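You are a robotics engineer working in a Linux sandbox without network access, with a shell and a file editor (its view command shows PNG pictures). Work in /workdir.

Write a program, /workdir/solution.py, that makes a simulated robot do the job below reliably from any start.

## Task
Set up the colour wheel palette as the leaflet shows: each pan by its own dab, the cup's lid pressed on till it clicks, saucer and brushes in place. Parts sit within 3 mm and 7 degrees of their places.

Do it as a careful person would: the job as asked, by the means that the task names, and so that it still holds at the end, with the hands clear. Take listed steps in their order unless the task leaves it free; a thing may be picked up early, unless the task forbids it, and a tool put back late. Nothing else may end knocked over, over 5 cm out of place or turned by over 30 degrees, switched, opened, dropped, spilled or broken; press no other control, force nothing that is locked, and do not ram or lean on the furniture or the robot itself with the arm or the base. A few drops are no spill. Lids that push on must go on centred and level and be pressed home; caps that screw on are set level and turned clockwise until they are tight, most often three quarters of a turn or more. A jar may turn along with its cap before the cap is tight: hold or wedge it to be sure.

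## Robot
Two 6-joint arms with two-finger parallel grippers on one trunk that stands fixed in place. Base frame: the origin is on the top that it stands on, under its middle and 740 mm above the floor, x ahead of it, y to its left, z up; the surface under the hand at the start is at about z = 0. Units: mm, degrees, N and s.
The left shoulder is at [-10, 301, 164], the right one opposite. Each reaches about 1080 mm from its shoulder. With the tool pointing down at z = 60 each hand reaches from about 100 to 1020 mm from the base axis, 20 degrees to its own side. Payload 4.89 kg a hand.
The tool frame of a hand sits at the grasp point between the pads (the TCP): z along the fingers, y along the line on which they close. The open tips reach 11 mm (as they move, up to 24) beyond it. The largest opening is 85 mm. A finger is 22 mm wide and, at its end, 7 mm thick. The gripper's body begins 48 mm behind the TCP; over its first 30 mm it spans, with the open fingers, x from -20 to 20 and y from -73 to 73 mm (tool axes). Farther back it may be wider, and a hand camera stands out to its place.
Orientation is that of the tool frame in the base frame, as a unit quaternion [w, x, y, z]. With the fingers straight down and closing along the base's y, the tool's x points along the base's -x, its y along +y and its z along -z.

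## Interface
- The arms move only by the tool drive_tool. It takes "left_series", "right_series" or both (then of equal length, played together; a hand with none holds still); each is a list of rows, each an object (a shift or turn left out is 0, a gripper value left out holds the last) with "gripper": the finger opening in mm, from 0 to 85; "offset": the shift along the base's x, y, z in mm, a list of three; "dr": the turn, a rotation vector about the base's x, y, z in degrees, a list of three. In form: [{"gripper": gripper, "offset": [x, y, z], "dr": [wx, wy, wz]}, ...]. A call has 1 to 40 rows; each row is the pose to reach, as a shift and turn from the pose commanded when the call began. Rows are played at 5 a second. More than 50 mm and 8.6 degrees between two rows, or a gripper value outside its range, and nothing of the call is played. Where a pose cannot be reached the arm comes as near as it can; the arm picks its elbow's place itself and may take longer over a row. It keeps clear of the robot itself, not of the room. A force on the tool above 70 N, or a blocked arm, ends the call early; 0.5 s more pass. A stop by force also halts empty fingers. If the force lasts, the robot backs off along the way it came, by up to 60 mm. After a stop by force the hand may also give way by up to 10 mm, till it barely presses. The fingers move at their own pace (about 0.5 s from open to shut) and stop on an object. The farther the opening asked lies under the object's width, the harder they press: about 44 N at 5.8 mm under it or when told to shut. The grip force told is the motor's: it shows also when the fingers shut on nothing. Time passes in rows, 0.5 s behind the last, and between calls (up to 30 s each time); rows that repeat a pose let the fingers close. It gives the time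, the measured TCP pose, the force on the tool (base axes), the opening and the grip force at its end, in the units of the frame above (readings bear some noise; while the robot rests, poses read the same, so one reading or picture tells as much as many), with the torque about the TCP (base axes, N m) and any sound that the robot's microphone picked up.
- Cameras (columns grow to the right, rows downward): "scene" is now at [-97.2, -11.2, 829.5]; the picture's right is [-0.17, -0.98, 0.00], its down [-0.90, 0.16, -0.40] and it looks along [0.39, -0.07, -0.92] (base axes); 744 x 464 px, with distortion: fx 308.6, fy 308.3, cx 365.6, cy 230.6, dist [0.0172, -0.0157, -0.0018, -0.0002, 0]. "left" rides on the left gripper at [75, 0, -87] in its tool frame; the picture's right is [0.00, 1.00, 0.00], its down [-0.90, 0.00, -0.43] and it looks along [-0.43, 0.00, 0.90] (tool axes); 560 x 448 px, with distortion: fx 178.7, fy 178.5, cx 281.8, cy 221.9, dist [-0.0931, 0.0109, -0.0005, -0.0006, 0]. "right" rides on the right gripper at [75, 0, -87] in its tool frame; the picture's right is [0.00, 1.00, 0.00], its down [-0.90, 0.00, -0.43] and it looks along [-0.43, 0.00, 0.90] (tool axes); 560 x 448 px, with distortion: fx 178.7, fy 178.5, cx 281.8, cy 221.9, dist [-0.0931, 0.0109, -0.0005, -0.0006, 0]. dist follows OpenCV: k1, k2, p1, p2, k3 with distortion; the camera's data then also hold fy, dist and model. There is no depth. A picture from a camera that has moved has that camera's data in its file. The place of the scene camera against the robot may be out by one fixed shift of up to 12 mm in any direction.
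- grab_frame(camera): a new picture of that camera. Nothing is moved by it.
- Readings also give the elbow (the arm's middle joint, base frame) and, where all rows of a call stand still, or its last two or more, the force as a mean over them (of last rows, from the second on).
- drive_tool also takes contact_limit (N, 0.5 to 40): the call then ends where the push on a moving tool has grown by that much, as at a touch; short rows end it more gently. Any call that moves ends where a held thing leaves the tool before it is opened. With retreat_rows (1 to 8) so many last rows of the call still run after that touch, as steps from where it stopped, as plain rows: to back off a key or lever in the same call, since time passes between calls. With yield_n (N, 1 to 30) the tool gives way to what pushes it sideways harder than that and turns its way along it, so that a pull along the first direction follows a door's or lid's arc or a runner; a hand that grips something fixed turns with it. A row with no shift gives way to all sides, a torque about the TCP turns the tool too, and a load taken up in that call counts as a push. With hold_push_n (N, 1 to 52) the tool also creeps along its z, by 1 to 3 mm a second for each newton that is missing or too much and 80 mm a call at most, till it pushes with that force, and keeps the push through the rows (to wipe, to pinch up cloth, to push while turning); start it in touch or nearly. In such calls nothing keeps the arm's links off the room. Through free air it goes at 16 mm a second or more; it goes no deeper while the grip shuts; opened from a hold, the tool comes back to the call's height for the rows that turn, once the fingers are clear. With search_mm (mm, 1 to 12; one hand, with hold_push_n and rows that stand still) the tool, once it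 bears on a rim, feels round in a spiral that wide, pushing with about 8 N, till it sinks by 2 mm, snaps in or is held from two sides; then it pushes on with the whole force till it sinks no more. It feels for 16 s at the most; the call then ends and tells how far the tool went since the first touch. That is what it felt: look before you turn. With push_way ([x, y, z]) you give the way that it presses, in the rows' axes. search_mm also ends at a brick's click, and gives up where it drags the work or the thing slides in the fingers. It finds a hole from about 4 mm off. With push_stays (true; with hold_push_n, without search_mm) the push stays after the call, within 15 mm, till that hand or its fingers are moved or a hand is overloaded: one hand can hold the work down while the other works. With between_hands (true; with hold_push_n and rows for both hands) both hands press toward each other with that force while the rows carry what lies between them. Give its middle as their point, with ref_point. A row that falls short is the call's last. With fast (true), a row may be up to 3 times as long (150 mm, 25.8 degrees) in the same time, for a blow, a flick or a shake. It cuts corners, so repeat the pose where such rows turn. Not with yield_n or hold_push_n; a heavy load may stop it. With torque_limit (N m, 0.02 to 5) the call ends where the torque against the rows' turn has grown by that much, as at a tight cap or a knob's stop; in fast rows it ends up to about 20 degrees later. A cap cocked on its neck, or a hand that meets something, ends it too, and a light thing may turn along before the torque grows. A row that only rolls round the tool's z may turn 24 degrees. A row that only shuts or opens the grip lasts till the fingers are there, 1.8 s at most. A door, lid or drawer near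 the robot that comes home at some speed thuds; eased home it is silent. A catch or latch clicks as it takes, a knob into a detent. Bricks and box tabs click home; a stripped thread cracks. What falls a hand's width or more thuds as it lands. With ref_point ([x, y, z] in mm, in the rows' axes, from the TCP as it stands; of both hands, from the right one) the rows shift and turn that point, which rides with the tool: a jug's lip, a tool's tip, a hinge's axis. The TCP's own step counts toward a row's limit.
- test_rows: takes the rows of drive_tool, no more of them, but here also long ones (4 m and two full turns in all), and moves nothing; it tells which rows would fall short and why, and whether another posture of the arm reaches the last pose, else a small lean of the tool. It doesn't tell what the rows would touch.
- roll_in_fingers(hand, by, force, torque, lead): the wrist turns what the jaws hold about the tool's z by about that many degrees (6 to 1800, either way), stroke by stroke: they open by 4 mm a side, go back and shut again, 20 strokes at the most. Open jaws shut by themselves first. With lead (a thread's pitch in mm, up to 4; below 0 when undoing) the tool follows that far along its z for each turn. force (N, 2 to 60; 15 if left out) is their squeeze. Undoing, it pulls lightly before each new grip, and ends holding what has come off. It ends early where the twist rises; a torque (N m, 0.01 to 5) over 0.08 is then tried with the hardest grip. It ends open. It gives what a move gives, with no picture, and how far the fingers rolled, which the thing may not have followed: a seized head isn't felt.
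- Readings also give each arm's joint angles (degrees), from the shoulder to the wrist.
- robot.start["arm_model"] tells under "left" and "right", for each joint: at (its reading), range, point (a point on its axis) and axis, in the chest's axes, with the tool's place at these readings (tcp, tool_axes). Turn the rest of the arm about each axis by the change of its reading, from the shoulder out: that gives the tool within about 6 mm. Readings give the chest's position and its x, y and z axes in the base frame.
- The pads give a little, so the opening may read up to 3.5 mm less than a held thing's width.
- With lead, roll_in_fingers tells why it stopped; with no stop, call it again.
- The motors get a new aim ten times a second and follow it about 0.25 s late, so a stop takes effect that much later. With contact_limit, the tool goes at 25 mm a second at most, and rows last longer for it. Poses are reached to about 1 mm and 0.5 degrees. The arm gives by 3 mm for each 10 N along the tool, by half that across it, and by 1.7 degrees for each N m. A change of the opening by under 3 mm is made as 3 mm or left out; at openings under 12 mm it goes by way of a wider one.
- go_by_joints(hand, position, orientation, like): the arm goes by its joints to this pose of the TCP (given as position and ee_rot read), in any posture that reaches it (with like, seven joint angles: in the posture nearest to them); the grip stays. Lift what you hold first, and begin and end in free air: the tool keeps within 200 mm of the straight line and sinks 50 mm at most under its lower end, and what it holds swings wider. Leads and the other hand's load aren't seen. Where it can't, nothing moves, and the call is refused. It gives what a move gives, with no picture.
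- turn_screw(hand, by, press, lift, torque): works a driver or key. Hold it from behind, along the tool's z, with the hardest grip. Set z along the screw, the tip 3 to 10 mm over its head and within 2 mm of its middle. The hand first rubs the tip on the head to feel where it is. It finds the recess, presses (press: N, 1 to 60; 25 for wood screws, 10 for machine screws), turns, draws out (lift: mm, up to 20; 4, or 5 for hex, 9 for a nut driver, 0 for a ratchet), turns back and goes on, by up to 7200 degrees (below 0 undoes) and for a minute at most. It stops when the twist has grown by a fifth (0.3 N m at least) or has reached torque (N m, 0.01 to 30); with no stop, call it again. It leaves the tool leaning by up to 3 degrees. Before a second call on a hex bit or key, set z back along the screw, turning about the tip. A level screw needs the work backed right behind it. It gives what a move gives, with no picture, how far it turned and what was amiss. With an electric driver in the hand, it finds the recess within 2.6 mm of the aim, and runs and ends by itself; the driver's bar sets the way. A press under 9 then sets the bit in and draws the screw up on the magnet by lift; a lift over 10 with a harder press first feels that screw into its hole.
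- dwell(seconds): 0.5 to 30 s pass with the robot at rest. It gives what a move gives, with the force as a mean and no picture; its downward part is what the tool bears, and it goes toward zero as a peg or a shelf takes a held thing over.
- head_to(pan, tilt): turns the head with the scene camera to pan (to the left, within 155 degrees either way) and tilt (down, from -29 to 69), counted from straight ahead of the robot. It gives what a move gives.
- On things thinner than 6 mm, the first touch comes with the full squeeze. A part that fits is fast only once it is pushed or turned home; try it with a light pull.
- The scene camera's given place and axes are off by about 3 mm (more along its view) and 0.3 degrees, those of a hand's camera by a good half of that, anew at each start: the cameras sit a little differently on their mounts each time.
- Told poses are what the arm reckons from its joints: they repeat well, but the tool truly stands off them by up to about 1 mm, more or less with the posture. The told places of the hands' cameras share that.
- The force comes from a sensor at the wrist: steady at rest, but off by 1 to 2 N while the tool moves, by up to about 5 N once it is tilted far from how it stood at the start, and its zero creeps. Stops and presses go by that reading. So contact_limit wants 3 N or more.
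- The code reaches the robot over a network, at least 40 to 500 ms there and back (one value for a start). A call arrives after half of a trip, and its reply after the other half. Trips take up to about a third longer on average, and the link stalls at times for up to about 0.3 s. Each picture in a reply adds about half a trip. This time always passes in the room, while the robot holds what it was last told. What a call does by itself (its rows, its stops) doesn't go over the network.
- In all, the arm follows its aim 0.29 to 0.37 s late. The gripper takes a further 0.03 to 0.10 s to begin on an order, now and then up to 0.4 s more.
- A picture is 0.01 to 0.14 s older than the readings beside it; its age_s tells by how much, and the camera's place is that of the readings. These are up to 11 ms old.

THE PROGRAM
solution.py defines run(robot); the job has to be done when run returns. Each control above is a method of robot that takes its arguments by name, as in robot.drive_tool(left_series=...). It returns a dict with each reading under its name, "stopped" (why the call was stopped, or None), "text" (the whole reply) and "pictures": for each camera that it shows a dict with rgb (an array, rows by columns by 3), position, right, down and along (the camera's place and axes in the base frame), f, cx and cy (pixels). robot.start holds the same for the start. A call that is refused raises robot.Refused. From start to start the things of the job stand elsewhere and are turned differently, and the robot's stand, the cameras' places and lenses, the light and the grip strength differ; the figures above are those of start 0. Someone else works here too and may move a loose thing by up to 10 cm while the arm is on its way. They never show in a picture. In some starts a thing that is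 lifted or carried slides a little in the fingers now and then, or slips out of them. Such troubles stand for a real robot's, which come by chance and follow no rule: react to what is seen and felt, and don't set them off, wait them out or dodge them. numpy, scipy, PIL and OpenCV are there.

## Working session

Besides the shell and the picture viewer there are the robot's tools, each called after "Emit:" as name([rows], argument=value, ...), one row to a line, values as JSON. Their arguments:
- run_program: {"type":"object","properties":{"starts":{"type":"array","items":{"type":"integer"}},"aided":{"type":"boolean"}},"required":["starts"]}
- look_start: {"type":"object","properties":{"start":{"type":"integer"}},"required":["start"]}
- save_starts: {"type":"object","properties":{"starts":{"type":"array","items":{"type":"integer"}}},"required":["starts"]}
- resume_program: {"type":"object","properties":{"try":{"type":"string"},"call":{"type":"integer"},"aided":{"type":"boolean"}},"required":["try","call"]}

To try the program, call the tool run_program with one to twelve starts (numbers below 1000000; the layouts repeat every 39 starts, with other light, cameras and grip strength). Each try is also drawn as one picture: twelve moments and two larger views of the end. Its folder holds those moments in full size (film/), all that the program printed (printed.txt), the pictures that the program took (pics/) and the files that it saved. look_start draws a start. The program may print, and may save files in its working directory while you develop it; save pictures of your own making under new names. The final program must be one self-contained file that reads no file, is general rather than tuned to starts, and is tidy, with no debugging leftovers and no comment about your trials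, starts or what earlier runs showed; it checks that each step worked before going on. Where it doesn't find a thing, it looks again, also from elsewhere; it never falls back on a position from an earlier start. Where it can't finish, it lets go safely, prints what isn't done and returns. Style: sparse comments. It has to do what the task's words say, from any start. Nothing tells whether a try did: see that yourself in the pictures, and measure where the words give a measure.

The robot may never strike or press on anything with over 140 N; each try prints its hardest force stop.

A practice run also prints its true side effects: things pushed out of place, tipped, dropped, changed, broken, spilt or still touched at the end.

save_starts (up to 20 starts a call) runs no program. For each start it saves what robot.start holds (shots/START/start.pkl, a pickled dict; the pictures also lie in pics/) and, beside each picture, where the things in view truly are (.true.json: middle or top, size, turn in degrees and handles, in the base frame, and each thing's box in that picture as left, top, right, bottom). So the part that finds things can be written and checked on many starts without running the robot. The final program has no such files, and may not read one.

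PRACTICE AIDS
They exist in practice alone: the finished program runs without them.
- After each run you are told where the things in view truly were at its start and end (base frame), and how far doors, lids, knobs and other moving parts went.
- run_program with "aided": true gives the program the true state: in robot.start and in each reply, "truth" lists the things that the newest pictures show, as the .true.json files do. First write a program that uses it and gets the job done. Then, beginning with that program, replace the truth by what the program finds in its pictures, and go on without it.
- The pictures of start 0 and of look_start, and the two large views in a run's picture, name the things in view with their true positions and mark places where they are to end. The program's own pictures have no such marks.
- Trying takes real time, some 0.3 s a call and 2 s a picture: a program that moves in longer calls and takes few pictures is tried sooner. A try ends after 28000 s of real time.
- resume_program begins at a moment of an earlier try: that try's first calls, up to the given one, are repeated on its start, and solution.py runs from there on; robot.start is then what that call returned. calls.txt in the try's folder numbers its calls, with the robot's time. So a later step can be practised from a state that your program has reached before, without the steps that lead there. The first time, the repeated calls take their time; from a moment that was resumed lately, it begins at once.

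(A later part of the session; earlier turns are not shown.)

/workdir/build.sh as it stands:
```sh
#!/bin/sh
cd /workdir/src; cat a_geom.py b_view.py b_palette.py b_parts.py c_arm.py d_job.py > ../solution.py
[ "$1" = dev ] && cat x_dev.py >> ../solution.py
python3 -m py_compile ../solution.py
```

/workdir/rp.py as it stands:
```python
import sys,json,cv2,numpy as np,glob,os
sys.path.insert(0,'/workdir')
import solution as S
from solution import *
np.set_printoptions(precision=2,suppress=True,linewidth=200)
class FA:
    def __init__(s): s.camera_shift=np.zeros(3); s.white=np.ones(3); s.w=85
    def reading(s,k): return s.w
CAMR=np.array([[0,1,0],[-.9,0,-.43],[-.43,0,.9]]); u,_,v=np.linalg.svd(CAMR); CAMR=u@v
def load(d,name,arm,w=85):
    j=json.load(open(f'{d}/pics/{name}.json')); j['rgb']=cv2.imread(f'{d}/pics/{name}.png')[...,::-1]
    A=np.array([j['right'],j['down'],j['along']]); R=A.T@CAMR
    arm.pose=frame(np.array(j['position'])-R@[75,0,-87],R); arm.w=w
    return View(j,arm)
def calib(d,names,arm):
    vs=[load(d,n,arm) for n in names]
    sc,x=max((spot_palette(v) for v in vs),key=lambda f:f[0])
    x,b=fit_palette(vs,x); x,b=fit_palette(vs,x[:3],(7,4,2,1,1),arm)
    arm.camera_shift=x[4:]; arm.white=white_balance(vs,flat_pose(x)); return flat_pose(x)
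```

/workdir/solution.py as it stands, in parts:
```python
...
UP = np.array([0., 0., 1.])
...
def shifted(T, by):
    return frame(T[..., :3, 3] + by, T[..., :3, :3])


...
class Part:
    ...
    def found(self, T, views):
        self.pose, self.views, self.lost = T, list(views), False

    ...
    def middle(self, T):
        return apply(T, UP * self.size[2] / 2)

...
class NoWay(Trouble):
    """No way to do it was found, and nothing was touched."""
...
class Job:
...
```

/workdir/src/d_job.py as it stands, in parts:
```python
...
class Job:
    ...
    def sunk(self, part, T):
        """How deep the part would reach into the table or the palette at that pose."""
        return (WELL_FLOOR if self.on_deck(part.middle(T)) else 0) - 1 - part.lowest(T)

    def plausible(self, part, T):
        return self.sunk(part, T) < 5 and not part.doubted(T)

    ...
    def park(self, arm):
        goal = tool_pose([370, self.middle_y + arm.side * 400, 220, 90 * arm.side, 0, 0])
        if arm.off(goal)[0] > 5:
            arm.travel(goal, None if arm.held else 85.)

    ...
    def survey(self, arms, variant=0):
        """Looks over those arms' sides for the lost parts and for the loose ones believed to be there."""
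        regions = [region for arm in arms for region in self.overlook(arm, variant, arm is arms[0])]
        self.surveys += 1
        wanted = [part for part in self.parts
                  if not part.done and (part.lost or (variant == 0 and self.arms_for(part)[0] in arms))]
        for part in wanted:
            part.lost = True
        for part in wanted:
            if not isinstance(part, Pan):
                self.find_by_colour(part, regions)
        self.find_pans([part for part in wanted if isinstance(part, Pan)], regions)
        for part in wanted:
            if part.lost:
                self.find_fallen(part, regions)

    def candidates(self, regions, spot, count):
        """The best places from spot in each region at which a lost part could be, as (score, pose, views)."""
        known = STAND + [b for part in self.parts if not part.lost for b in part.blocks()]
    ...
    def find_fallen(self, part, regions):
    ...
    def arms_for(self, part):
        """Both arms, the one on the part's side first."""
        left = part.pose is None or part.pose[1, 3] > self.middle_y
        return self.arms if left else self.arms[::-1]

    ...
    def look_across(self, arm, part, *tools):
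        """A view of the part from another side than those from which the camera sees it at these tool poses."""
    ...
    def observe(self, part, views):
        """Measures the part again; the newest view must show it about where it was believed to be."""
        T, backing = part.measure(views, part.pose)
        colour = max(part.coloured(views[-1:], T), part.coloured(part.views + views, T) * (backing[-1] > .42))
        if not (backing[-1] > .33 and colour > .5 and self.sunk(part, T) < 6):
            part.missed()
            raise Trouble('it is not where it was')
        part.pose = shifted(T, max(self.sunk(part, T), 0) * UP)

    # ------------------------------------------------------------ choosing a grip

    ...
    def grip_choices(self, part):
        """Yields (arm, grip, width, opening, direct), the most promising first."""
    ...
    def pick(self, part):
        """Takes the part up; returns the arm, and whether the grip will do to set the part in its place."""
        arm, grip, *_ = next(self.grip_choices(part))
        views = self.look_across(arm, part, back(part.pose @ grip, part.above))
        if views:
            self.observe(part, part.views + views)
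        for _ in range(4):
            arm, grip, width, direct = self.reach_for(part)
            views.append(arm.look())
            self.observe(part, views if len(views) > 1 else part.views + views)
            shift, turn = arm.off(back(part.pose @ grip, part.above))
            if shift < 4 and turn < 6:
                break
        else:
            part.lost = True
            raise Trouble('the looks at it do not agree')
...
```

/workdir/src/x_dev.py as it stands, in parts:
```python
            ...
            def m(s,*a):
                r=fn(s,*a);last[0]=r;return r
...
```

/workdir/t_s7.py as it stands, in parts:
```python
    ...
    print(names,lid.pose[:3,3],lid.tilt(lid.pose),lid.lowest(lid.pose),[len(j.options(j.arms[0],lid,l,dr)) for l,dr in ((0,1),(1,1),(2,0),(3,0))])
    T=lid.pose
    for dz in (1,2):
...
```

View /workdir/tmp/m.png

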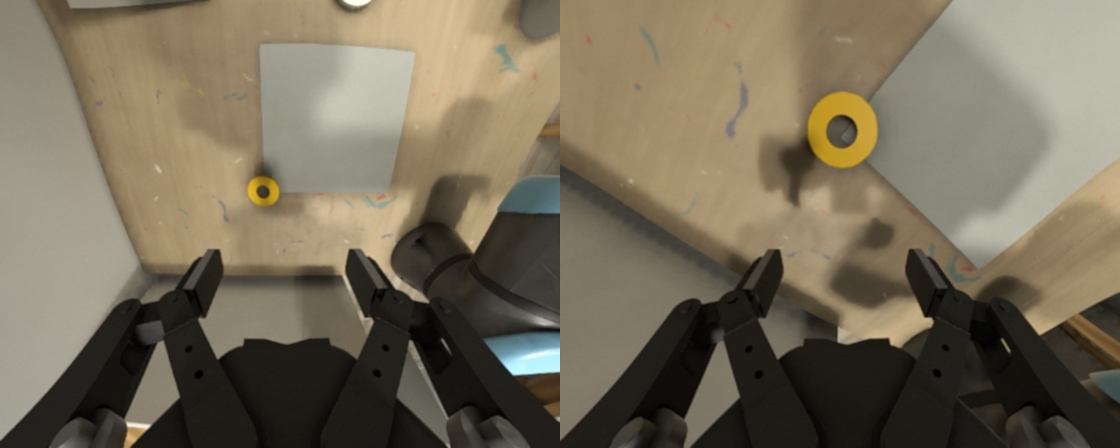

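```bash
cd /workdir && python3 - <<'E'
def sub(f,a,b):
    s=open(f).read(); assert s.count(a)==1,(f,a); open(f,'w').write(s.replace(a,b))
f='src/d_job.py'
sub(f,"""    def plausible(self, part, T):
""","""    def grounded(self, part, T):
        return shifted(T, max(self.sunk(part, T), 0) * UP)

    def plausible(self, part, T):
""")
sub(f,"""            if part.lost:
                self.find_fallen(part, regions)
""","""            if part.lost:
                self.find_fallen(part, regions)
            if not part.lost:
                part.pose = self.grounded(part, part.pose)
""")
sub(f,"""        part.pose = shifted(T, max(self.sunk(part, T), 0) * UP)

""","""        part.pose = self.grounded(part, T)

    def look_closely(self, part):
        \"\"\"Measures the part again from two sides, close by.\"\"\"
        arm, views = self.arms_for(part)[0], []
        self.park(arm.other)
        for _ in range(2):
            views += self.look_across(arm, part, arm.pose)
        if views:
            self.observe(part, views if len(views) > 1 else part.views + views)
            part.found(part.pose, views)

""")
sub(f,"""        arm, grip, *_ = next(self.grip_choices(part))
        views = self.look_across""","""        try:
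            arm, grip, *_ = next(self.grip_choices(part))
        except NoWay:
            self.look_closely(part)
            arm, grip, *_ = next(self.grip_choices(part))
        views = self.look_across""")
E
./build.sh && diff tmp/solution_v4.py solution.py | grep -c '^[<>]'; awk 'length>120' solution.py | wc -l
sed -i 's/^    T=lid.pose$/    lid.pose=j.grounded(lid,lid.pose); print("   grounded",lid.pose[2,3],[len(j.options(j.arms[0],lid,l,dr)) for l,dr in ((0,1),(1,1),(2,0),(3,0))]); continue/' t_s7.py; python3 t_s7.py
```

```text
23
0
['007_left', '023_left'] [402.41 278.5   -0.51] 8.236236322555325 -4.2464068450588766 [0, 0, 0, 0]
   grounded 2.7388762139321674 [0, 3, 3, 3]
['543_left', '557_left'] [402.61 279.05  -1.45] 8.971316613917496 -5.499895913545135 [0, 0, 0, 0]
   grounded 3.049752484087956 [0, 3, 3, 3]
['658_left', '671_left'] [402.61 278.63  -0.09] 9.774328247220105 -4.413213549822997 [0, 0, 0, 0]
   grounded 3.3227436411979987 [0, 3, 3, 3]
['674_left', '688_left'] [402.67 278.74  -0.81] 8.012363001711726 -4.481188240564806 [0, 0, 0, 0]
   grounded 2.6749713203576277 [0, 3, 3, 3]
[401.63 277.73   2.9 ] 8.305746082933364 -0.8787182957062085 [0.87 0.7 ]
```

```bash
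cd /workdir && cat >> solution.py <<'E'

_gc=Job.grip_choices;_seen=set()
def _g(self,part):
    if part.name not in _seen and part.name in ('red pan','blue pan','cup','lid','saucer','quill brush','wash brush'):
        _seen.add(part.name);part.lost=True;print('forced',part.name,part.middle(part.pose).round(1))
        raise NoWay('forced')
    yield from _gc(self,part)
Job.grip_choices=_g
_lc=Job.look_closely
def _l(self,part):
    _lc(self,part);print('   close',part.middle(part.pose).round(1),len(part.views),part.lost)
Job.look_closely=_l
E
```

```text
(no output)
```

Emit:
run_program(starts=[3902], aided=true)

```text
start 3902: the program ran to its end; ended at 979 s after 602 calls; force stops 0; side effects: none; picture: runs/040_start3902/film.png
truly, at the start (base frame, mm): colour wheel palette middle [301.0, -119.0, 18.0], turned -80.0 degrees; blue paint pan middle [177.0, 299.0, 8.0], turned 53.0 degrees; orange paint pan middle [217.0, 180.0, 14.0], turned 2.0 degrees; black paint pan middle [217.0, 112.0, 14.0], turned 12.0 degrees; green paint pan middle [281.0, 280.0, 14.0], turned 158.0 degrees; pink paint pan middle [323.0, 226.0, 14.0], turned -51.0 degrees; grey paint pan middle [317.0, 99.0, 14.0], turned 122.0 degrees; red paint pan middle [189.0, -347.0, 14.0], turned -158.0 degrees; teal paint pan middle [217.0, -420.0, 14.0], turned -12.0 degrees; brown paint pan middle [218.0, -508.0, 14.0], turned -50.0 degrees; yellow paint pan middle [267.0, -344.0, 14.0], turned 132.0 degrees; purple paint pan middle [272.0, -456.0, 14.0], turned -98.0 degrees; beige paint pan middle [339.0, -538.0, 11.0], turned 15.0 degrees; wash brush middle [362.0, -432.0, 76.0], turned -90.0 degrees; quill brush middle [362.0, -494.0, 76.0], turned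 -90.0 degrees; water cup middle [397.0, 131.0, 28.0], turned 28.0 degrees
truly, at the end (base frame, mm): colour wheel palette middle [299.0, -119.0, 18.0], turned -80.0 degrees; blue paint pan middle [246.0, -177.0, 17.0], turned -140.0 degrees; orange paint pan middle [369.0, -155.0, 17.0], turned -19.0 degrees; black paint pan middle [326.0, -63.0, 17.0], turned 70.0 degrees; green paint pan middle [234.0, -106.0, 17.0], turned 160.0 degrees; pink paint pan middle [314.0, -201.0, 17.0], turned 101.0 degrees; grey paint pan middle [357.0, -84.0, 17.0], turned 40.0 degrees; red paint pan middle [348.0, -185.0, 17.0], turned 130.0 degrees; teal paint pan middle [230.0, -143.0, 17.0], turned 10.0 degrees; brown paint pan middle [288.0, -60.0, 17.0], turned -80.0 degrees; yellow paint pan middle [372.0, -118.0, 17.0], turned -170.0 degrees; purple paint pan middle [276.0, -198.0, 17.0], turned -110.0 degrees; beige paint pan middle [256.0, -75.0, 17.0], turned -50.0 degrees; wash brush middle [355.0, -247.0, 79.0], turned -89.0 degrees; quill brush middle [290.0, -257.0, 79.0], turned -90.0 degrees; water cup middle [301.0, -130.0, 31.0], turned 28.0 degrees
forced red pan [ 188.4 -347.2   15. ]
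   close [ 188.9 -346.8   14.2] 2 False
forced blue pan [175.6 297.7   7.5]
   close [177.2 297.2   7.7] 2 False
forced cup [397.8 128.3  26.2]
   close [397.1 129.1  28.2] 2 False
forced lid [403.1 279.3   5.5]
lid: it is not where it was
forced saucer [ 368.3 -342.4   14.8]
   close [ 368.7 -342.5   14.8] 2 False
forced quill brush [ 360.7 -494.    76.1]
   close [ 361.8 -493.8   75.8] 2 False
forced wash brush [ 360.  -432.1   76.1]
   close [ 361.7 -432.2   75.8] 2 False
Everything is in its place.
```

```bash
cd /workdir && ./build.sh && md5sum solution.py && tail -3 solution.py && python3 - <<'E'
import glob,os,json,cv2,numpy as np
d='runs/040_start3902'
fs=sorted([os.path.basename(f)[:-4] for f in glob.glob(d+'/pics/*.png')],key=lambda f:int(f.split('_')[0]))[3:]
sel=[]
for f in fs[-48:]:
    p=json.load(open(f'{d}/pics/{f}.json'))['position']
    if 'left' in f and p[1]>60: print(f,[round(x) for x in p],end='; '); sel.append(f)
sel=sel[-8:]
ims=[cv2.resize(cv2.imread(f'{d}/pics/{f}.png'),None,fx=.6,fy=.6) for f in sel]
for im,f in zip(ims,sel): cv2.putText(im,f,(5,25),0,.7,(0,0,255),2)
while len(ims)%4: ims.append(ims[0]*0)
cv2.imwrite('tmp/m.png',np.vstack([np.hstack(ims[i:i+4]) for i in range(0,len(ims),4)]))
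E
```

```text
f09e9ba2bb8d5f721b00bde3c932af8d  solution.py
    job.attempt('stopped', job.work)
    undone = [part.name for part in job.parts if not part.done]
    print('Not done: ' + ', '.join(undone) if undone else 'Everything is in its place.')
442_left [447, 162, 202]; 445_left [347, 163, 203]; 450_left [359, 63, 173]; 471_left [425, 239, 164]; 476_left [411, 353, 164]; 480_left [300, 118, 308]; 493_left [369, 193, 308]; 497_left [473, 280, 168]; 502_left [456, 177, 119]; 506_left [451, 174, 112]; 
```

View /workdir/tmp/m.png

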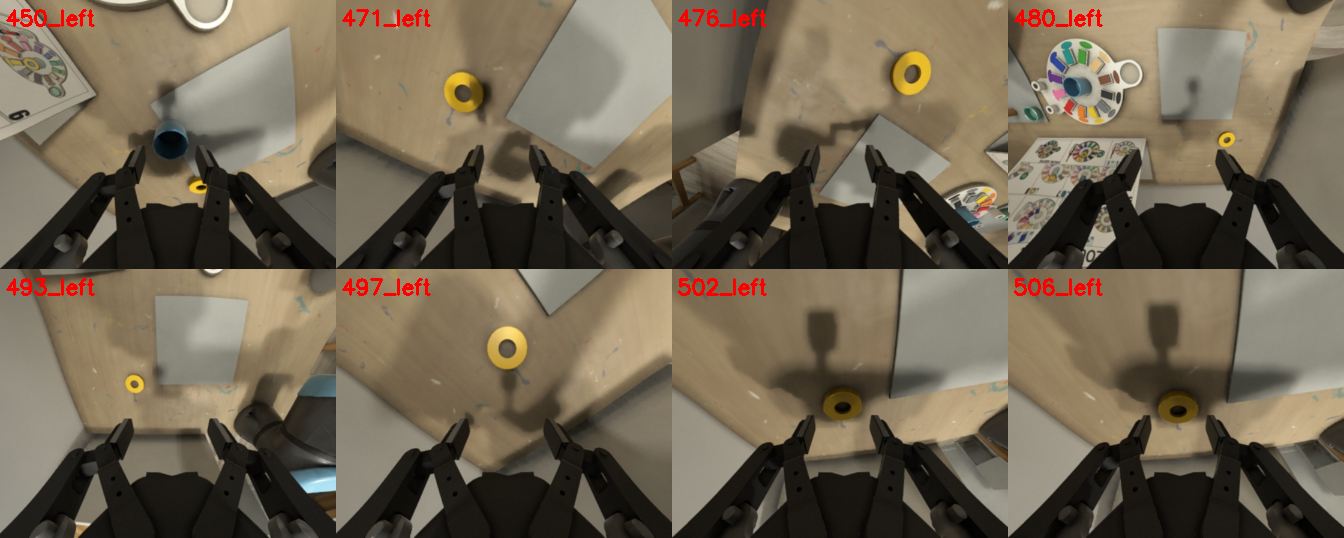

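Emit:
run_program(starts=[7802,7809,7815,7818,7819,7822,7824,7828,7831,7832,7833,7836], aided=false)

```text
start 7802: the program ran to its end; ended at 790 s after 578 calls; force stops 0; side effects: none; picture: runs/041_start7802/film.png
truly, at the start (base frame, mm): colour wheel palette middle [301.0, -118.0, 18.0], turned -80.0 degrees; blue paint pan middle [177.0, 299.0, 8.0], turned 53.0 degrees; orange paint pan middle [217.0, 180.0, 14.0], turned 2.0 degrees; black paint pan middle [217.0, 112.0, 14.0], turned 12.0 degrees; green paint pan middle [281.0, 280.0, 14.0], turned 158.0 degrees; pink paint pan middle [323.0, 226.0, 14.0], turned -51.0 degrees; grey paint pan middle [317.0, 99.0, 14.0], turned 122.0 degrees; red paint pan middle [189.0, -347.0, 14.0], turned -158.0 degrees; teal paint pan middle [217.0, -420.0, 14.0], turned -12.0 degrees; brown paint pan middle [218.0, -508.0, 14.0], turned -50.0 degrees; yellow paint pan middle [267.0, -344.0, 14.0], turned 132.0 degrees; purple paint pan middle [272.0, -456.0, 14.0], turned -98.0 degrees; beige paint pan middle [340.0, -538.0, 11.0], turned 15.0 degrees; wash brush middle [362.0, -432.0, 76.0], turned -90.0 degrees; quill brush middle [362.0, -494.0, 76.0], turned -90.0 degrees; water cup middle [397.0, 131.0, 28.0], turned 28.0 degrees
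truly, at the end (base frame, mm): colour wheel palette middle [301.0, -119.0, 18.0], turned -80.0 degrees; blue paint pan middle [247.0, -177.0, 17.0], turned -140.0 degrees; orange paint pan middle [370.0, -154.0, 17.0], turned -20.0 degrees; black paint pan middle [327.0, -63.0, 17.0], turned 70.0 degrees; green paint pan middle [235.0, -106.0, 17.0], turned -20.0 degrees; pink paint pan middle [315.0, -201.0, 17.0], turned 100.0 degrees; grey paint pan middle [357.0, -84.0, 17.0], turned 40.0 degrees; red paint pan middle [349.0, -186.0, 17.0], turned -50.0 degrees; teal paint pan middle [232.0, -143.0, 17.0], turned 10.0 degrees; brown paint pan middle [290.0, -59.0, 17.0], turned -80.0 degrees; yellow paint pan middle [373.0, -117.0, 17.0], turned -169.0 degrees; purple paint pan middle [278.0, -198.0, 17.0], turned -110.0 degrees; beige paint pan middle [256.0, -75.0, 17.0], turned 130.0 degrees; wash brush middle [357.0, -246.0, 79.0], turned -91.0 degrees; quill brush middle [292.0, -258.0, 79.0], turned -49.0 degrees; water cup middle [303.0, -130.0, 31.0], turned 26.0 degrees
Everything is in its place.

start 7809: the program ran to its end; ended at 905 s after 543 calls; force stops 0; side effects: none; picture: runs/041_start7809/film.png
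truly, at the start (base frame, mm): colour wheel palette middle [244.0, -31.0, 18.0], turned 13.0 degrees; blue paint pan middle [180.0, 366.0, 14.0], turned -101.0 degrees; orange paint pan middle [223.0, 282.0, 14.0], turned -35.0 degrees; black paint pan middle [222.0, 203.0, 14.0], turned 98.0 degrees; green paint pan middle [275.0, 370.0, 14.0], turned -11.0 degrees; pink paint pan middle [277.0, 302.0, 14.0], turned 0.0 degrees; grey paint pan middle [283.0, 255.0, 14.0], turned 5.0 degrees; red paint pan middle [174.0, -221.0, 12.0], turned -29.0 degrees; teal paint pan middle [174.0, -344.0, 12.0], turned 39.0 degrees; brown paint pan middle [185.0, -405.0, 14.0], turned 53.0 degrees; yellow paint pan middle [338.0, -264.0, 14.0], turned -45.0 degrees; purple paint pan middle [271.0, -325.0, 14.0], turned 107.0 degrees; beige paint pan middle [288.0, -439.0, 11.0], turned -59.0 degrees; wash brush middle [362.0, -332.0, 76.0], turned -90.0 degrees; quill brush middle [362.0, -394.0, 76.0], turned -90.0 degrees; water cup middle [359.0, 271.0, 28.0], turned -16.0 degrees
truly, at the end (base frame, mm): colour wheel palette middle [244.0, -31.0, 18.0], turned 13.0 degrees; blue paint pan middle [305.0, -82.0, 17.0], turned 134.0 degrees; orange paint pan middle [276.0, 40.0, 17.0], turned -107.0 degrees; black paint pan middle [186.0, -9.0, 17.0], turned 163.0 degrees; green paint pan middle [235.0, -98.0, 17.0], turned 74.0 degrees; pink paint pan middle [325.0, -12.0, 17.0], turned 13.0 degrees; grey paint pan middle [206.0, 23.0, 17.0], turned -47.0 degrees; red paint pan middle [308.0, 20.0, 17.0], turned 43.0 degrees; teal paint pan middle [272.0, -99.0, 17.0], turned 103.0 degrees; brown paint pan middle [185.0, -45.0, 17.0], turned 13.0 degrees; yellow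 paint pan middle [238.0, 41.0, 17.0], turned 103.0 degrees; purple paint pan middle [324.0, -50.0, 17.0], turned 164.0 degrees; beige paint pan middle [203.0, -78.0, 17.0], turned 43.0 degrees; wash brush middle [367.0, 32.0, 79.0], turned -97.0 degrees; quill brush middle [383.0, -32.0, 79.0], turned -37.0 degrees; water cup middle [256.0, -29.0, 31.0], turned -17.0 degrees
Everything is in its place.

start 7815: the program ran to its end; ended at 746 s after 546 calls; force stops 0; side effects: none; picture: runs/041_start7815/film.png
truly, at the start (base frame, mm): colour wheel palette middle [315.0, -137.0, 18.0], turned -86.0 degrees; blue paint pan middle [200.0, 230.0, 14.0], turned 60.0 degrees; orange paint pan middle [217.0, 180.0, 14.0], turned 2.0 degrees; black paint pan middle [217.0, 112.0, 14.0], turned 12.0 degrees; green paint pan middle [273.0, 206.0, 14.0], turned -83.0 degrees; pink paint pan middle [289.0, 158.0, 14.0], turned 98.0 degrees; grey paint pan middle [300.0, 72.0, 13.0], turned -39.0 degrees; red paint pan middle [239.0, -394.0, 14.0], turned 135.0 degrees; teal paint pan middle [250.0, -450.0, 14.0], turned -8.0 degrees; brown paint pan middle [218.0, -536.0, 14.0], turned -174.0 degrees; yellow paint pan middle [307.0, -377.0, 14.0], turned -153.0 degrees; purple paint pan middle [303.0, -442.0, 14.0], turned 3.0 degrees; beige paint pan middle [317.0, -509.0, 14.0], turned 22.0 degrees; wash brush middle [379.0, -438.0, 76.0], turned -78.0 degrees; quill brush middle [391.0, -499.0, 76.0], turned -78.0 degrees; water cup middle [362.0, 112.0, 28.0], turned -90.0 degrees
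truly, at the end (base frame, mm): colour wheel palette middle [312.0, -135.0, 18.0], turned -87.0 degrees; blue paint pan middle [252.0, -186.0, 17.0], turned -147.0 degrees; orange paint pan middle [376.0, -180.0, 17.0], turned -28.0 degrees; black paint pan middle [346.0, -83.0, 17.0], turned -117.0 degrees; green paint pan middle [249.0, -113.0, 17.0], turned 153.0 degrees; pink paint pan middle [316.0, -218.0, 17.0], turned 92.0 degrees; grey paint pan middle [373.0, -108.0, 17.0], turned 33.0 degrees; red paint pan middle [352.0, -207.0, 17.0], turned 123.0 degrees; teal paint pan middle [241.0, -150.0, 17.0], turned 3.0 degrees; brown paint pan middle [309.0, -75.0, 17.0], turned 92.0 degrees; yellow paint pan middle [384.0, -144.0, 17.0], turned -177.0 degrees; purple paint pan middle [279.0, -211.0, 17.0], turned 63.0 degrees; beige paint pan middle [273.0, -86.0, 17.0], turned -57.0 degrees; wash brush middle [351.0, -269.0, 79.0], turned -86.0 degrees; quill brush middle [285.0, -271.0, 79.0], turned -86.0 degrees; water cup middle [312.0, -147.0, 31.0], turned -97.0 degrees
Everything is in its place.

start 7818: the program ran to its end; ended at 1534 s after 927 calls; force stops 0; side effects: none; picture: runs/041_start7818/film.png
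truly, at the start (base frame, mm): colour wheel palette middle [261.0, 6.0, 18.0], turned -5.0 degrees; blue paint pan middle [191.0, 327.0, 14.0], turned 172.0 degrees; orange paint pan middle [214.0, 275.0, 14.0], turned 5.0 degrees; black paint pan middle [243.0, 224.0, 14.0], turned -84.0 degrees; green paint pan middle [270.0, 388.0, 13.0], turned 93.0 degrees; pink paint pan middle [268.0, 316.0, 14.0], turned 79.0 degrees; grey paint pan middle [330.0, 170.0, 12.0], turned -177.0 degrees; red paint pan middle [181.0, -229.0, 11.0], turned -140.0 degrees; teal paint pan middle [246.0, -297.0, 14.0], turned -69.0 degrees; brown paint pan middle [187.0, -395.0, 13.0], turned 106.0 degrees; yellow paint pan middle [315.0, -255.0, 14.0], turned 39.0 degrees; purple paint pan middle [335.0, -326.0, 14.0], turned 83.0 degrees; beige paint pan middle [353.0, -430.0, 11.0], turned 176.0 degrees; wash brush middle [373.0, -326.0, 76.0], turned -91.0 degrees; quill brush middle [372.0, -388.0, 76.0], turned -91.0 degrees; water cup middle [379.0, 253.0, 28.0], turned 99.0 degrees
truly, at the end (base frame, mm): colour wheel palette middle [255.0, 5.0, 18.0], turned -6.0 degrees; blue paint pan middle [296.0, -63.0, 17.0], turned 114.0 degrees; orange paint pan middle [309.0, 61.0, 17.0], turned -126.0 degrees; black paint pan middle [209.0, 46.0, 17.0], turned -36.0 degrees; green paint pan middle [224.0, -54.0, 17.0], turned 54.0 degrees; pink paint pan middle [339.0, -4.0, 17.0], turned -6.0 degrees; grey paint pan middle [238.0, 70.0, 17.0], turned 114.0 degrees; red paint pan middle [332.0, 32.0, 17.0], turned -156.0 degrees; teal paint pan middle [260.0, -68.0, 17.0], turned -96.0 degrees; brown paint pan middle [196.0, 12.0, 17.0], turned -7.0 degrees; yellow paint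 pan middle [275.0, 75.0, 17.0], turned 84.0 degrees; purple paint pan middle [325.0, -39.0, 17.0], turned -36.0 degrees; beige paint pan middle [201.0, -25.0, 17.0], turned -156.0 degrees; wash brush middle [394.0, 23.0, 79.0], turned -97.0 degrees; quill brush middle [387.0, -43.0, 79.0], turned -37.0 degrees; water cup middle [267.0, 4.0, 31.0], turned 71.0 degrees
beige pan: it slipped out of the fingers
grey pan: it is not where it was
grey pan: it is not where it was
grey pan: it is not where it was
grey pan: it is not where it was
grey pan: it is not where it was
Everything is in its place.

start 7819: the program ran to its end; ended at 875 s after 692 calls; force stops 1, the hardest at 70 N; side effects: none; picture: runs/041_start7819/film.png
truly, at the start (base frame, mm): colour wheel palette middle [233.0, -28.0, 18.0], turned 4.0 degrees; blue paint pan middle [211.0, 273.0, 14.0], turned 33.0 degrees; orange paint pan middle [171.0, 225.0, 11.0], turned -96.0 degrees; black paint pan middle [175.0, 167.0, 13.0], turned -145.0 degrees; green paint pan middle [299.0, 286.0, 14.0], turned 155.0 degrees; pink paint pan middle [269.0, 216.0, 14.0], turned -80.0 degrees; grey paint pan middle [287.0, 162.0, 14.0], turned 4.0 degrees; red paint pan middle [166.0, -279.0, 11.0], turned 86.0 degrees; teal paint pan middle [197.0, -382.0, 14.0], turned -24.0 degrees; brown paint pan middle [220.0, -471.0, 14.0], turned 66.0 degrees; yellow paint pan middle [283.0, -270.0, 14.0], turned 44.0 degrees; purple paint pan middle [278.0, -353.0, 14.0], turned 147.0 degrees; beige paint pan middle [388.0, -487.0, 11.0], turned -19.0 degrees; wash brush middle [362.0, -382.0, 76.0], turned -90.0 degrees; quill brush middle [362.0, -444.0, 76.0], turned -90.0 degrees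; water cup middle [362.0, 162.0, 28.0], turned -90.0 degrees
truly, at the end (base frame, mm): colour wheel palette middle [232.0, -28.0, 18.0], turned 4.0 degrees; blue paint pan middle [284.0, -87.0, 17.0], turned -56.0 degrees; orange paint pan middle [276.0, 37.0, 17.0], turned -117.0 degrees; black paint pan middle [179.0, 5.0, 17.0], turned 154.0 degrees; green paint pan middle [213.0, -92.0, 17.0], turned 64.0 degrees; pink paint pan middle [316.0, -22.0, 17.0], turned -176.0 degrees; grey paint pan middle [203.0, 33.0, 17.0], turned -56.0 degrees; red paint pan middle [303.0, 13.0, 17.0], turned 34.0 degrees; teal paint pan middle [249.0, -99.0, 17.0], turned 94.0 degrees; brown paint pan middle [172.0, -32.0, 17.0], turned -176.0 degrees; yellow paint pan middle [239.0, 45.0, 17.0], turned 94.0 degrees; purple paint pan middle [309.0, -60.0, 17.0], turned 154.0 degrees; beige paint pan middle [185.0, -67.0, 17.0], turned 34.0 degrees; wash brush middle [365.0, 14.0, 79.0], turned -85.0 degrees; quill brush middle [369.0, -52.0, 79.0], turned -26.0 degrees; water cup middle [244.0, -27.0, 31.0], turned -86.0 degrees
lid: it is not where it was
Everything is in its place.

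start 7822: the program ran to its end; ended at 2362 s after 1357 calls; force stops 1, the hardest at 70 N; side effects: none; picture: runs/041_start7822/film.png
truly, at the start (base frame, mm): colour wheel palette middle [314.0, -77.0, 18.0], turned -88.0 degrees; blue paint pan middle [217.0, 298.0, 14.0], turned 2.0 degrees; orange paint pan middle [235.0, 226.0, 14.0], turned -122.0 degrees; black paint pan middle [217.0, 162.0, 14.0], turned 12.0 degrees; green paint pan middle [268.0, 315.0, 14.0], turned 123.0 degrees; pink paint pan middle [332.0, 207.0, 14.0], turned -123.0 degrees; grey paint pan middle [304.0, 154.0, 14.0], turned -72.0 degrees; red paint pan middle [183.0, -285.0, 14.0], turned -63.0 degrees; teal paint pan middle [206.0, -351.0, 14.0], turned -103.0 degrees; brown paint pan middle [196.0, -425.0, 14.0], turned -114.0 degrees; yellow paint pan middle [300.0, -279.0, 14.0], turned 22.0 degrees; purple paint pan middle [266.0, -381.0, 14.0], turned -87.0 degrees; beige paint pan middle [285.0, -485.0, 11.0], turned 175.0 degrees; wash brush middle [362.0, -382.0, 76.0], turned -90.0 degrees; quill brush middle [362.0, -444.0, 76.0], turned -90.0 degrees; water cup middle [374.0, 137.0, 28.0], turned -121.0 degrees
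truly, at the end (base frame, mm): colour wheel palette middle [314.0, -80.0, 18.0], turned -89.0 degrees; blue paint pan middle [252.0, -129.0, 17.0], turned -149.0 degrees; orange paint pan middle [377.0, -127.0, 17.0], turned 151.0 degrees; black paint pan middle [350.0, -29.0, 17.0], turned 61.0 degrees; green paint pan middle [252.0, -57.0, 17.0], turned 151.0 degrees; pink paint pan middle [315.0, -164.0, 17.0], turned 92.0 degrees; grey paint pan middle [376.0, -55.0, 17.0], turned -150.0 degrees; red paint pan middle [352.0, -154.0, 17.0], turned 120.0 degrees; teal paint pan middle [242.0, -92.0, 17.0], turned 0.0 degrees; brown paint pan middle [314.0, -19.0, 17.0], turned 91.0 degrees; yellow paint pan middle [387.0, -91.0, 17.0], turned 1.0 degrees; purple paint pan middle [279.0, -155.0, 17.0], turned -120.0 degrees; beige paint pan middle [352.0, -533.0, 17.0], turned -61.0 degrees; wash brush middle [349.0, -216.0, 79.0], turned -100.0 degrees; quill brush middle [283.0, -215.0, 79.0], turned -100.0 degrees; water cup middle [314.0, -92.0, 31.0], turned -131.0 degrees
orange pan: stopped while lifting
beige pan: stopped on the way: stopped in row 5 (right hand): the held thing left the tool; the commanded pose is now the measured one
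beige pan: it is not where it was
beige pan: it is not where it was
beige pan: it is not where it was
beige pan: it is not where it was
beige pan: not found
beige pan: not found
beige pan: it is not where it was
beige pan: it is not where it was
beige pan: it is not where it was
beige pan: the grip missed (29.6 mm)
beige pan: it is not where it was
beige pan: it is not where it was
beige pan: it is not where it was
beige pan: it is not where it was
beige pan: it is not where it was
beige pan: it is not where it was
beige pan: it is not where it was
beige pan: it is not where it was
beige pan: it is not where it was
beige pan: it is not where it was
Not done: beige pan

start 7824: the program ran to its end; ended at 1018 s after 780 calls; force stops 0; side effects: none; picture: runs/041_start7824/film.png
truly, at the start (base frame, mm): colour wheel palette middle [274.0, 8.0, 18.0], turned -5.0 degrees; blue paint pan middle [186.0, 385.0, 12.0], turned -39.0 degrees; orange paint pan middle [177.0, 293.0, 14.0], turned 65.0 degrees; black paint pan middle [170.0, 215.0, 12.0], turned 93.0 degrees; green paint pan middle [315.0, 397.0, 8.0], turned -177.0 degrees; pink paint pan middle [267.0, 279.0, 14.0], turned 79.0 degrees; grey paint pan middle [297.0, 221.0, 14.0], turned 176.0 degrees; red paint pan middle [237.0, -226.0, 14.0], turned -6.0 degrees; yellow paint pan middle [283.0, -205.0, 13.0], turned -59.0 degrees; purple paint pan middle [288.0, -299.0, 14.0], turned -43.0 degrees; beige paint pan middle [294.0, -401.0, 14.0], turned -168.0 degrees; wash brush middle [374.0, -315.0, 76.0], turned -81.0 degrees; quill brush middle [383.0, -376.0, 76.0], turned -81.0 degrees; water cup middle [394.0, 221.0, 28.0], turned -37.0 degrees; glazed saucer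 middle [362.0, -236.0, 15.0], turned -81.0 degrees; splash lid middle [405.0, 364.0, 10.0], turned -41.0 degrees
truly, at the end (base frame, mm): colour wheel palette middle [273.0, 8.0, 18.0], turned -5.0 degrees; blue paint pan middle [316.0, -57.0, 17.0], turned -64.0 degrees; orange paint pan middle [327.0, 67.0, 17.0], turned 55.0 degrees; black paint pan middle [227.0, 48.0, 17.0], turned 145.0 degrees; green paint pan middle [244.0, -52.0, 17.0], turned 55.0 degrees; pink paint pan middle [357.0, 1.0, 17.0], turned 175.0 degrees; grey paint pan middle [255.0, 72.0, 17.0], turned 115.0 degrees; red paint pan middle [350.0, 38.0, 17.0], turned 26.0 degrees; teal paint pan middle [279.0, -65.0, 17.0], turned -95.0 degrees; brown paint pan middle [214.0, 14.0, 17.0], turned 175.0 degrees; yellow paint pan middle [291.0, 79.0, 17.0], turned -95.0 degrees; purple paint pan middle [344.0, -33.0, 17.0], turned -35.0 degrees; beige paint pan middle [220.0, -24.0, 17.0], turned -155.0 degrees; wash brush middle [411.0, 31.0, 79.0], turned -85.0 degrees; quill brush middle [406.0, -36.0, 79.0], turned -86.0 degrees; water cup middle [286.0, 8.0, 31.0], turned -42.0 degrees
orange pan: it is not where it was
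Everything is in its place.

start 7828: the program ran to its end; ended at 782 s after 522 calls; force stops 0; side effects: none; picture: runs/041_start7828/film.png
truly, at the start (base frame, mm): colour wheel palette middle [253.0, -40.0, 18.0], turned -11.0 degrees; blue paint pan middle [246.0, 352.0, 14.0], turned -143.0 degrees; orange paint pan middle [230.0, 261.0, 14.0], turned 17.0 degrees; black paint pan middle [250.0, 160.0, 13.0], turned 105.0 degrees; green paint pan middle [292.0, 386.0, 12.0], turned -88.0 degrees; pink paint pan middle [289.0, 271.0, 14.0], turned 0.0 degrees; grey paint pan middle [301.0, 170.0, 14.0], turned 100.0 degrees; red paint pan middle [241.0, -294.0, 14.0], turned 109.0 degrees; teal paint pan middle [231.0, -368.0, 14.0], turned -55.0 degrees; brown paint pan middle [250.0, -435.0, 14.0], turned 166.0 degrees; yellow paint pan middle [297.0, -278.0, 14.0], turned -7.0 degrees; purple paint pan middle [303.0, -365.0, 14.0], turned -156.0 degrees; beige paint pan middle [329.0, -418.0, 14.0], turned 95.0 degrees; wash brush middle [373.0, -357.0, 76.0], turned -89.0 degrees; quill brush middle [374.0, -419.0, 76.0], turned -89.0 degrees; water cup middle [366.0, 204.0, 28.0], turned -89.0 degrees
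truly, at the end (base frame, mm): colour wheel palette middle [253.0, -39.0, 18.0], turned -9.0 degrees; blue paint pan middle [290.0, -107.0, 17.0], turned -69.0 degrees; orange paint pan middle [309.0, 16.0, 17.0], turned -129.0 degrees; black paint pan middle [208.0, 5.0, 17.0], turned -39.0 degrees; green paint pan middle [220.0, -97.0, 17.0], turned 51.0 degrees; pink paint pan middle [336.0, -52.0, 17.0], turned -9.0 degrees; grey paint pan middle [239.0, 27.0, 17.0], turned 111.0 degrees; red paint pan middle [332.0, -14.0, 17.0], turned 21.0 degrees; teal paint pan middle [254.0, -112.0, 17.0], turned -99.0 degrees; brown paint pan middle [193.0, -30.0, 17.0], turned 172.0 degrees; yellow paint pan middle [275.0, 31.0, 17.0], turned 81.0 degrees; purple paint pan middle [321.0, -85.0, 17.0], turned 141.0 degrees; beige paint pan middle [197.0, -67.0, 17.0], turned -159.0 degrees; wash brush middle [392.0, -26.0, 79.0], turned -97.0 degrees; quill brush middle [382.0, -92.0, 79.0], turned -98.0 degrees; water cup middle [264.0, -40.0, 31.0], turned -98.0 degrees
Everything is in its place.

start 7831: the program ran to its end; ended at 754 s after 578 calls; force stops 0; side effects: none; picture: runs/041_start7831/film.png
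truly, at the start (base frame, mm): colour wheel palette middle [301.0, -16.0, 18.0], turned -90.0 degrees; blue paint pan middle [226.0, 338.0, 14.0], turned 130.0 degrees; orange paint pan middle [220.0, 285.0, 14.0], turned -3.0 degrees; black paint pan middle [215.0, 217.0, 14.0], turned 7.0 degrees; green paint pan middle [291.0, 397.0, 12.0], turned -103.0 degrees; pink paint pan middle [290.0, 279.0, 14.0], turned -6.0 degrees; grey paint pan middle [284.0, 212.0, 14.0], turned -1.0 degrees; red paint pan middle [182.0, -227.0, 14.0], turned -114.0 degrees; teal paint pan middle [227.0, -291.0, 14.0], turned 101.0 degrees; brown paint pan middle [210.0, -415.0, 14.0], turned 41.0 degrees; yellow paint pan middle [280.0, -252.0, 14.0], turned -13.0 degrees; purple paint pan middle [273.0, -320.0, 14.0], turned -14.0 degrees; beige paint pan middle [285.0, -365.0, 14.0], turned 162.0 degrees; wash brush middle [347.0, -338.0, 76.0], turned -95.0 degrees; quill brush middle [341.0, -400.0, 76.0], turned -95.0 degrees; water cup middle [388.0, 220.0, 28.0], turned 54.0 degrees
truly, at the end (base frame, mm): colour wheel palette middle [302.0, -16.0, 18.0], turned -90.0 degrees; blue paint pan middle [240.0, -64.0, 17.0], turned 30.0 degrees; orange paint pan middle [364.0, -64.0, 17.0], turned -30.0 degrees; black paint pan middle [339.0, 34.0, 17.0], turned 60.0 degrees; green paint pan middle [240.0, 7.0, 17.0], turned 150.0 degrees; pink paint pan middle [302.0, -100.0, 17.0], turned -90.0 degrees; grey paint pan middle [364.0, 8.0, 17.0], turned 30.0 degrees; red paint pan middle [338.0, -90.0, 17.0], turned -60.0 degrees; teal paint pan middle [230.0, -28.0, 17.0], turned 180.0 degrees; brown paint pan middle [303.0, 44.0, 17.0], turned -90.0 degrees; yellow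 paint pan middle [374.0, -28.0, 17.0], turned 0.0 degrees; purple paint pan middle [267.0, -90.0, 17.0], turned 60.0 degrees; beige paint pan middle [266.0, 34.0, 17.0], turned 120.0 degrees; wash brush middle [336.0, -152.0, 79.0], turned -84.0 degrees; quill brush middle [269.0, -152.0, 79.0], turned -85.0 degrees; water cup middle [302.0, -28.0, 31.0], turned 64.0 degrees
teal pan: stopped while lifting
Everything is in its place.

start 7832: the program ran to its end; ended at 811 s after 573 calls; force stops 0; side effects: none; picture: runs/041_start7832/film.png
truly, at the start (base frame, mm): colour wheel palette middle [302.0, -70.0, 18.0], turned -90.0 degrees; blue paint pan middle [188.0, 350.0, 13.0], turned 70.0 degrees; orange paint pan middle [210.0, 230.0, 14.0], turned -64.0 degrees; black paint pan middle [217.0, 173.0, 14.0], turned 12.0 degrees; green paint pan middle [265.0, 352.0, 13.0], turned 128.0 degrees; pink paint pan middle [334.0, 190.0, 14.0], turned -87.0 degrees; grey paint pan middle [287.0, 173.0, 14.0], turned 4.0 degrees; red paint pan middle [198.0, -316.0, 14.0], turned 35.0 degrees; teal paint pan middle [176.0, -375.0, 13.0], turned 150.0 degrees; brown paint pan middle [228.0, -470.0, 14.0], turned 36.0 degrees; yellow paint pan middle [281.0, -256.0, 12.0], turned 23.0 degrees; purple paint pan middle [299.0, -391.0, 14.0], turned 48.0 degrees; beige paint pan middle [318.0, -466.0, 14.0], turned 15.0 degrees; wash brush middle [362.0, -382.0, 76.0], turned -90.0 degrees; quill brush middle [362.0, -444.0, 76.0], turned -90.0 degrees; water cup middle [414.0, 140.0, 26.0], turned 71.0 degrees
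truly, at the end (base frame, mm): colour wheel palette middle [303.0, -72.0, 18.0], turned -91.0 degrees; blue paint pan middle [240.0, -119.0, 17.0], turned 28.0 degrees; orange paint pan middle [365.0, -121.0, 17.0], turned -31.0 degrees; black paint pan middle [341.0, -22.0, 17.0], turned 59.0 degrees; green paint pan middle [241.0, -46.0, 17.0], turned -31.0 degrees; pink paint pan middle [301.0, -156.0, 17.0], turned -92.0 degrees; grey paint pan middle [366.0, -49.0, 17.0], turned 30.0 degrees; red paint pan middle [337.0, -146.0, 17.0], turned 119.0 degrees; teal paint pan middle [231.0, -83.0, 17.0], turned -1.0 degrees; brown paint pan middle [304.0, -12.0, 17.0], turned 89.0 degrees; yellow paint pan middle [374.0, -85.0, 17.0], turned -1.0 degrees; purple paint pan middle [266.0, -145.0, 17.0], turned 59.0 degrees; beige paint pan middle [268.0, -21.0, 17.0], turned 118.0 degrees; wash brush middle [334.0, -208.0, 79.0], turned -82.0 degrees; quill brush middle [267.0, -207.0, 79.0], turned -82.0 degrees; water cup middle [302.0, -85.0, 31.0], turned 79.0 degrees
purple pan: the fingers met something
teal pan: it slipped out of the fingers
Everything is in its place.

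start 7833: the program ran to its end; ended at 967 s after 632 calls; force stops 0; side effects: none; picture: runs/041_start7833/film.png
truly, at the start (base frame, mm): colour wheel palette middle [325.0, -136.0, 18.0], turned -89.0 degrees; blue paint pan middle [180.0, 293.0, 14.0], turned 121.0 degrees; orange paint pan middle [200.0, 242.0, 14.0], turned 89.0 degrees; black paint pan middle [204.0, 129.0, 14.0], turned 46.0 degrees; green paint pan middle [288.0, 290.0, 14.0], turned 173.0 degrees; pink paint pan middle [313.0, 258.0, 14.0], turned 148.0 degrees; grey paint pan middle [259.0, 141.0, 14.0], turned -4.0 degrees; red paint pan middle [182.0, -306.0, 12.0], turned 91.0 degrees; teal paint pan middle [217.0, -420.0, 14.0], turned -12.0 degrees; brown paint pan middle [195.0, -533.0, 12.0], turned 106.0 degrees; yellow paint pan middle [287.0, -352.0, 14.0], turned -8.0 degrees; purple paint pan middle [311.0, -418.0, 14.0], turned 23.0 degrees; beige paint pan middle [287.0, -488.0, 14.0], turned 11.0 degrees; wash brush middle [362.0, -432.0, 76.0], turned -90.0 degrees; quill brush middle [362.0, -494.0, 76.0], turned -90.0 degrees; water cup middle [324.0, 185.0, 28.0], turned 91.0 degrees
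truly, at the end (base frame, mm): colour wheel palette middle [322.0, -136.0, 18.0], turned -87.0 degrees; blue paint pan middle [263.0, -186.0, 17.0], turned -148.0 degrees; orange paint pan middle [387.0, -181.0, 17.0], turned -28.0 degrees; black paint pan middle [356.0, -84.0, 17.0], turned 63.0 degrees; green paint pan middle [259.0, -115.0, 17.0], turned 153.0 degrees; pink paint pan middle [326.0, -220.0, 17.0], turned -87.0 degrees; grey paint pan middle [383.0, -109.0, 17.0], turned 33.0 degrees; red paint pan middle [361.0, -208.0, 17.0], turned 123.0 degrees; teal paint pan middle [251.0, -150.0, 17.0], turned 2.0 degrees; brown paint pan middle [320.0, -76.0, 17.0], turned 91.0 degrees; yellow paint pan middle [395.0, -144.0, 17.0], turned 2.0 degrees; purple paint pan middle [290.0, -211.0, 17.0], turned 63.0 degrees; beige paint pan middle [284.0, -86.0, 17.0], turned 123.0 degrees; wash brush middle [362.0, -269.0, 79.0], turned -98.0 degrees; quill brush middle [296.0, -273.0, 79.0], turned -57.0 degrees; water cup middle [322.0, -147.0, 31.0], turned 87.0 degrees
teal pan: its place cannot be reached with this grip
cup: it does not go in
lid: stopped while lifting
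Everything is in its place.

start 7836: the program ran to its end; ended at 715 s after 544 calls; force stops 0; side effects: none; picture: runs/041_start7836/film.png
truly, at the start (base frame, mm): colour wheel palette middle [302.0, -20.0, 18.0], turned -90.0 degrees; blue paint pan middle [216.0, 396.0, 12.0], turned 30.0 degrees; orange paint pan middle [226.0, 245.0, 14.0], turned -180.0 degrees; black paint pan middle [173.0, 225.0, 11.0], turned 87.0 degrees; green paint pan middle [249.0, 323.0, 14.0], turned 33.0 degrees; pink paint pan middle [287.0, 280.0, 14.0], turned -1.0 degrees; grey paint pan middle [288.0, 178.0, 14.0], turned -130.0 degrees; red paint pan middle [208.0, -220.0, 14.0], turned -53.0 degrees; teal paint pan middle [241.0, -303.0, 14.0], turned -171.0 degrees; brown paint pan middle [210.0, -375.0, 14.0], turned -17.0 degrees; yellow paint pan middle [297.0, -216.0, 13.0], turned 137.0 degrees; purple paint pan middle [309.0, -311.0, 14.0], turned -16.0 degrees; beige paint pan middle [322.0, -425.0, 14.0], turned -150.0 degrees; wash brush middle [379.0, -344.0, 76.0], turned -94.0 degrees; quill brush middle [375.0, -406.0, 76.0], turned -94.0 degrees; water cup middle [373.0, 213.0, 28.0], turned -5.0 degrees
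truly, at the end (base frame, mm): colour wheel palette middle [302.0, -20.0, 18.0], turned -90.0 degrees; blue paint pan middle [240.0, -68.0, 17.0], turned 30.0 degrees; orange paint pan middle [364.0, -67.0, 17.0], turned 150.0 degrees; black paint pan middle [338.0, 31.0, 17.0], turned -120.0 degrees; green paint pan middle [240.0, 5.0, 17.0], turned -30.0 degrees; pink paint pan middle [302.0, -103.0, 17.0], turned -90.0 degrees; grey paint pan middle [364.0, 4.0, 17.0], turned -150.0 degrees; red paint pan middle [338.0, -94.0, 17.0], turned -60.0 degrees; teal paint pan middle [229.0, -31.0, 17.0], turned 180.0 degrees; brown paint pan middle [301.0, 41.0, 17.0], turned 90.0 degrees; yellow paint pan middle [374.0, -32.0, 17.0], turned 0.0 degrees; purple paint pan middle [266.0, -93.0, 17.0], turned 60.0 degrees; beige paint pan middle [266.0, 31.0, 17.0], turned -60.0 degrees; wash brush middle [335.0, -155.0, 79.0], turned -83.0 degrees; quill brush middle [269.0, -155.0, 79.0], turned -44.0 degrees; water cup middle [303.0, -32.0, 31.0], turned -35.0 degrees
Everything is in its place.
```

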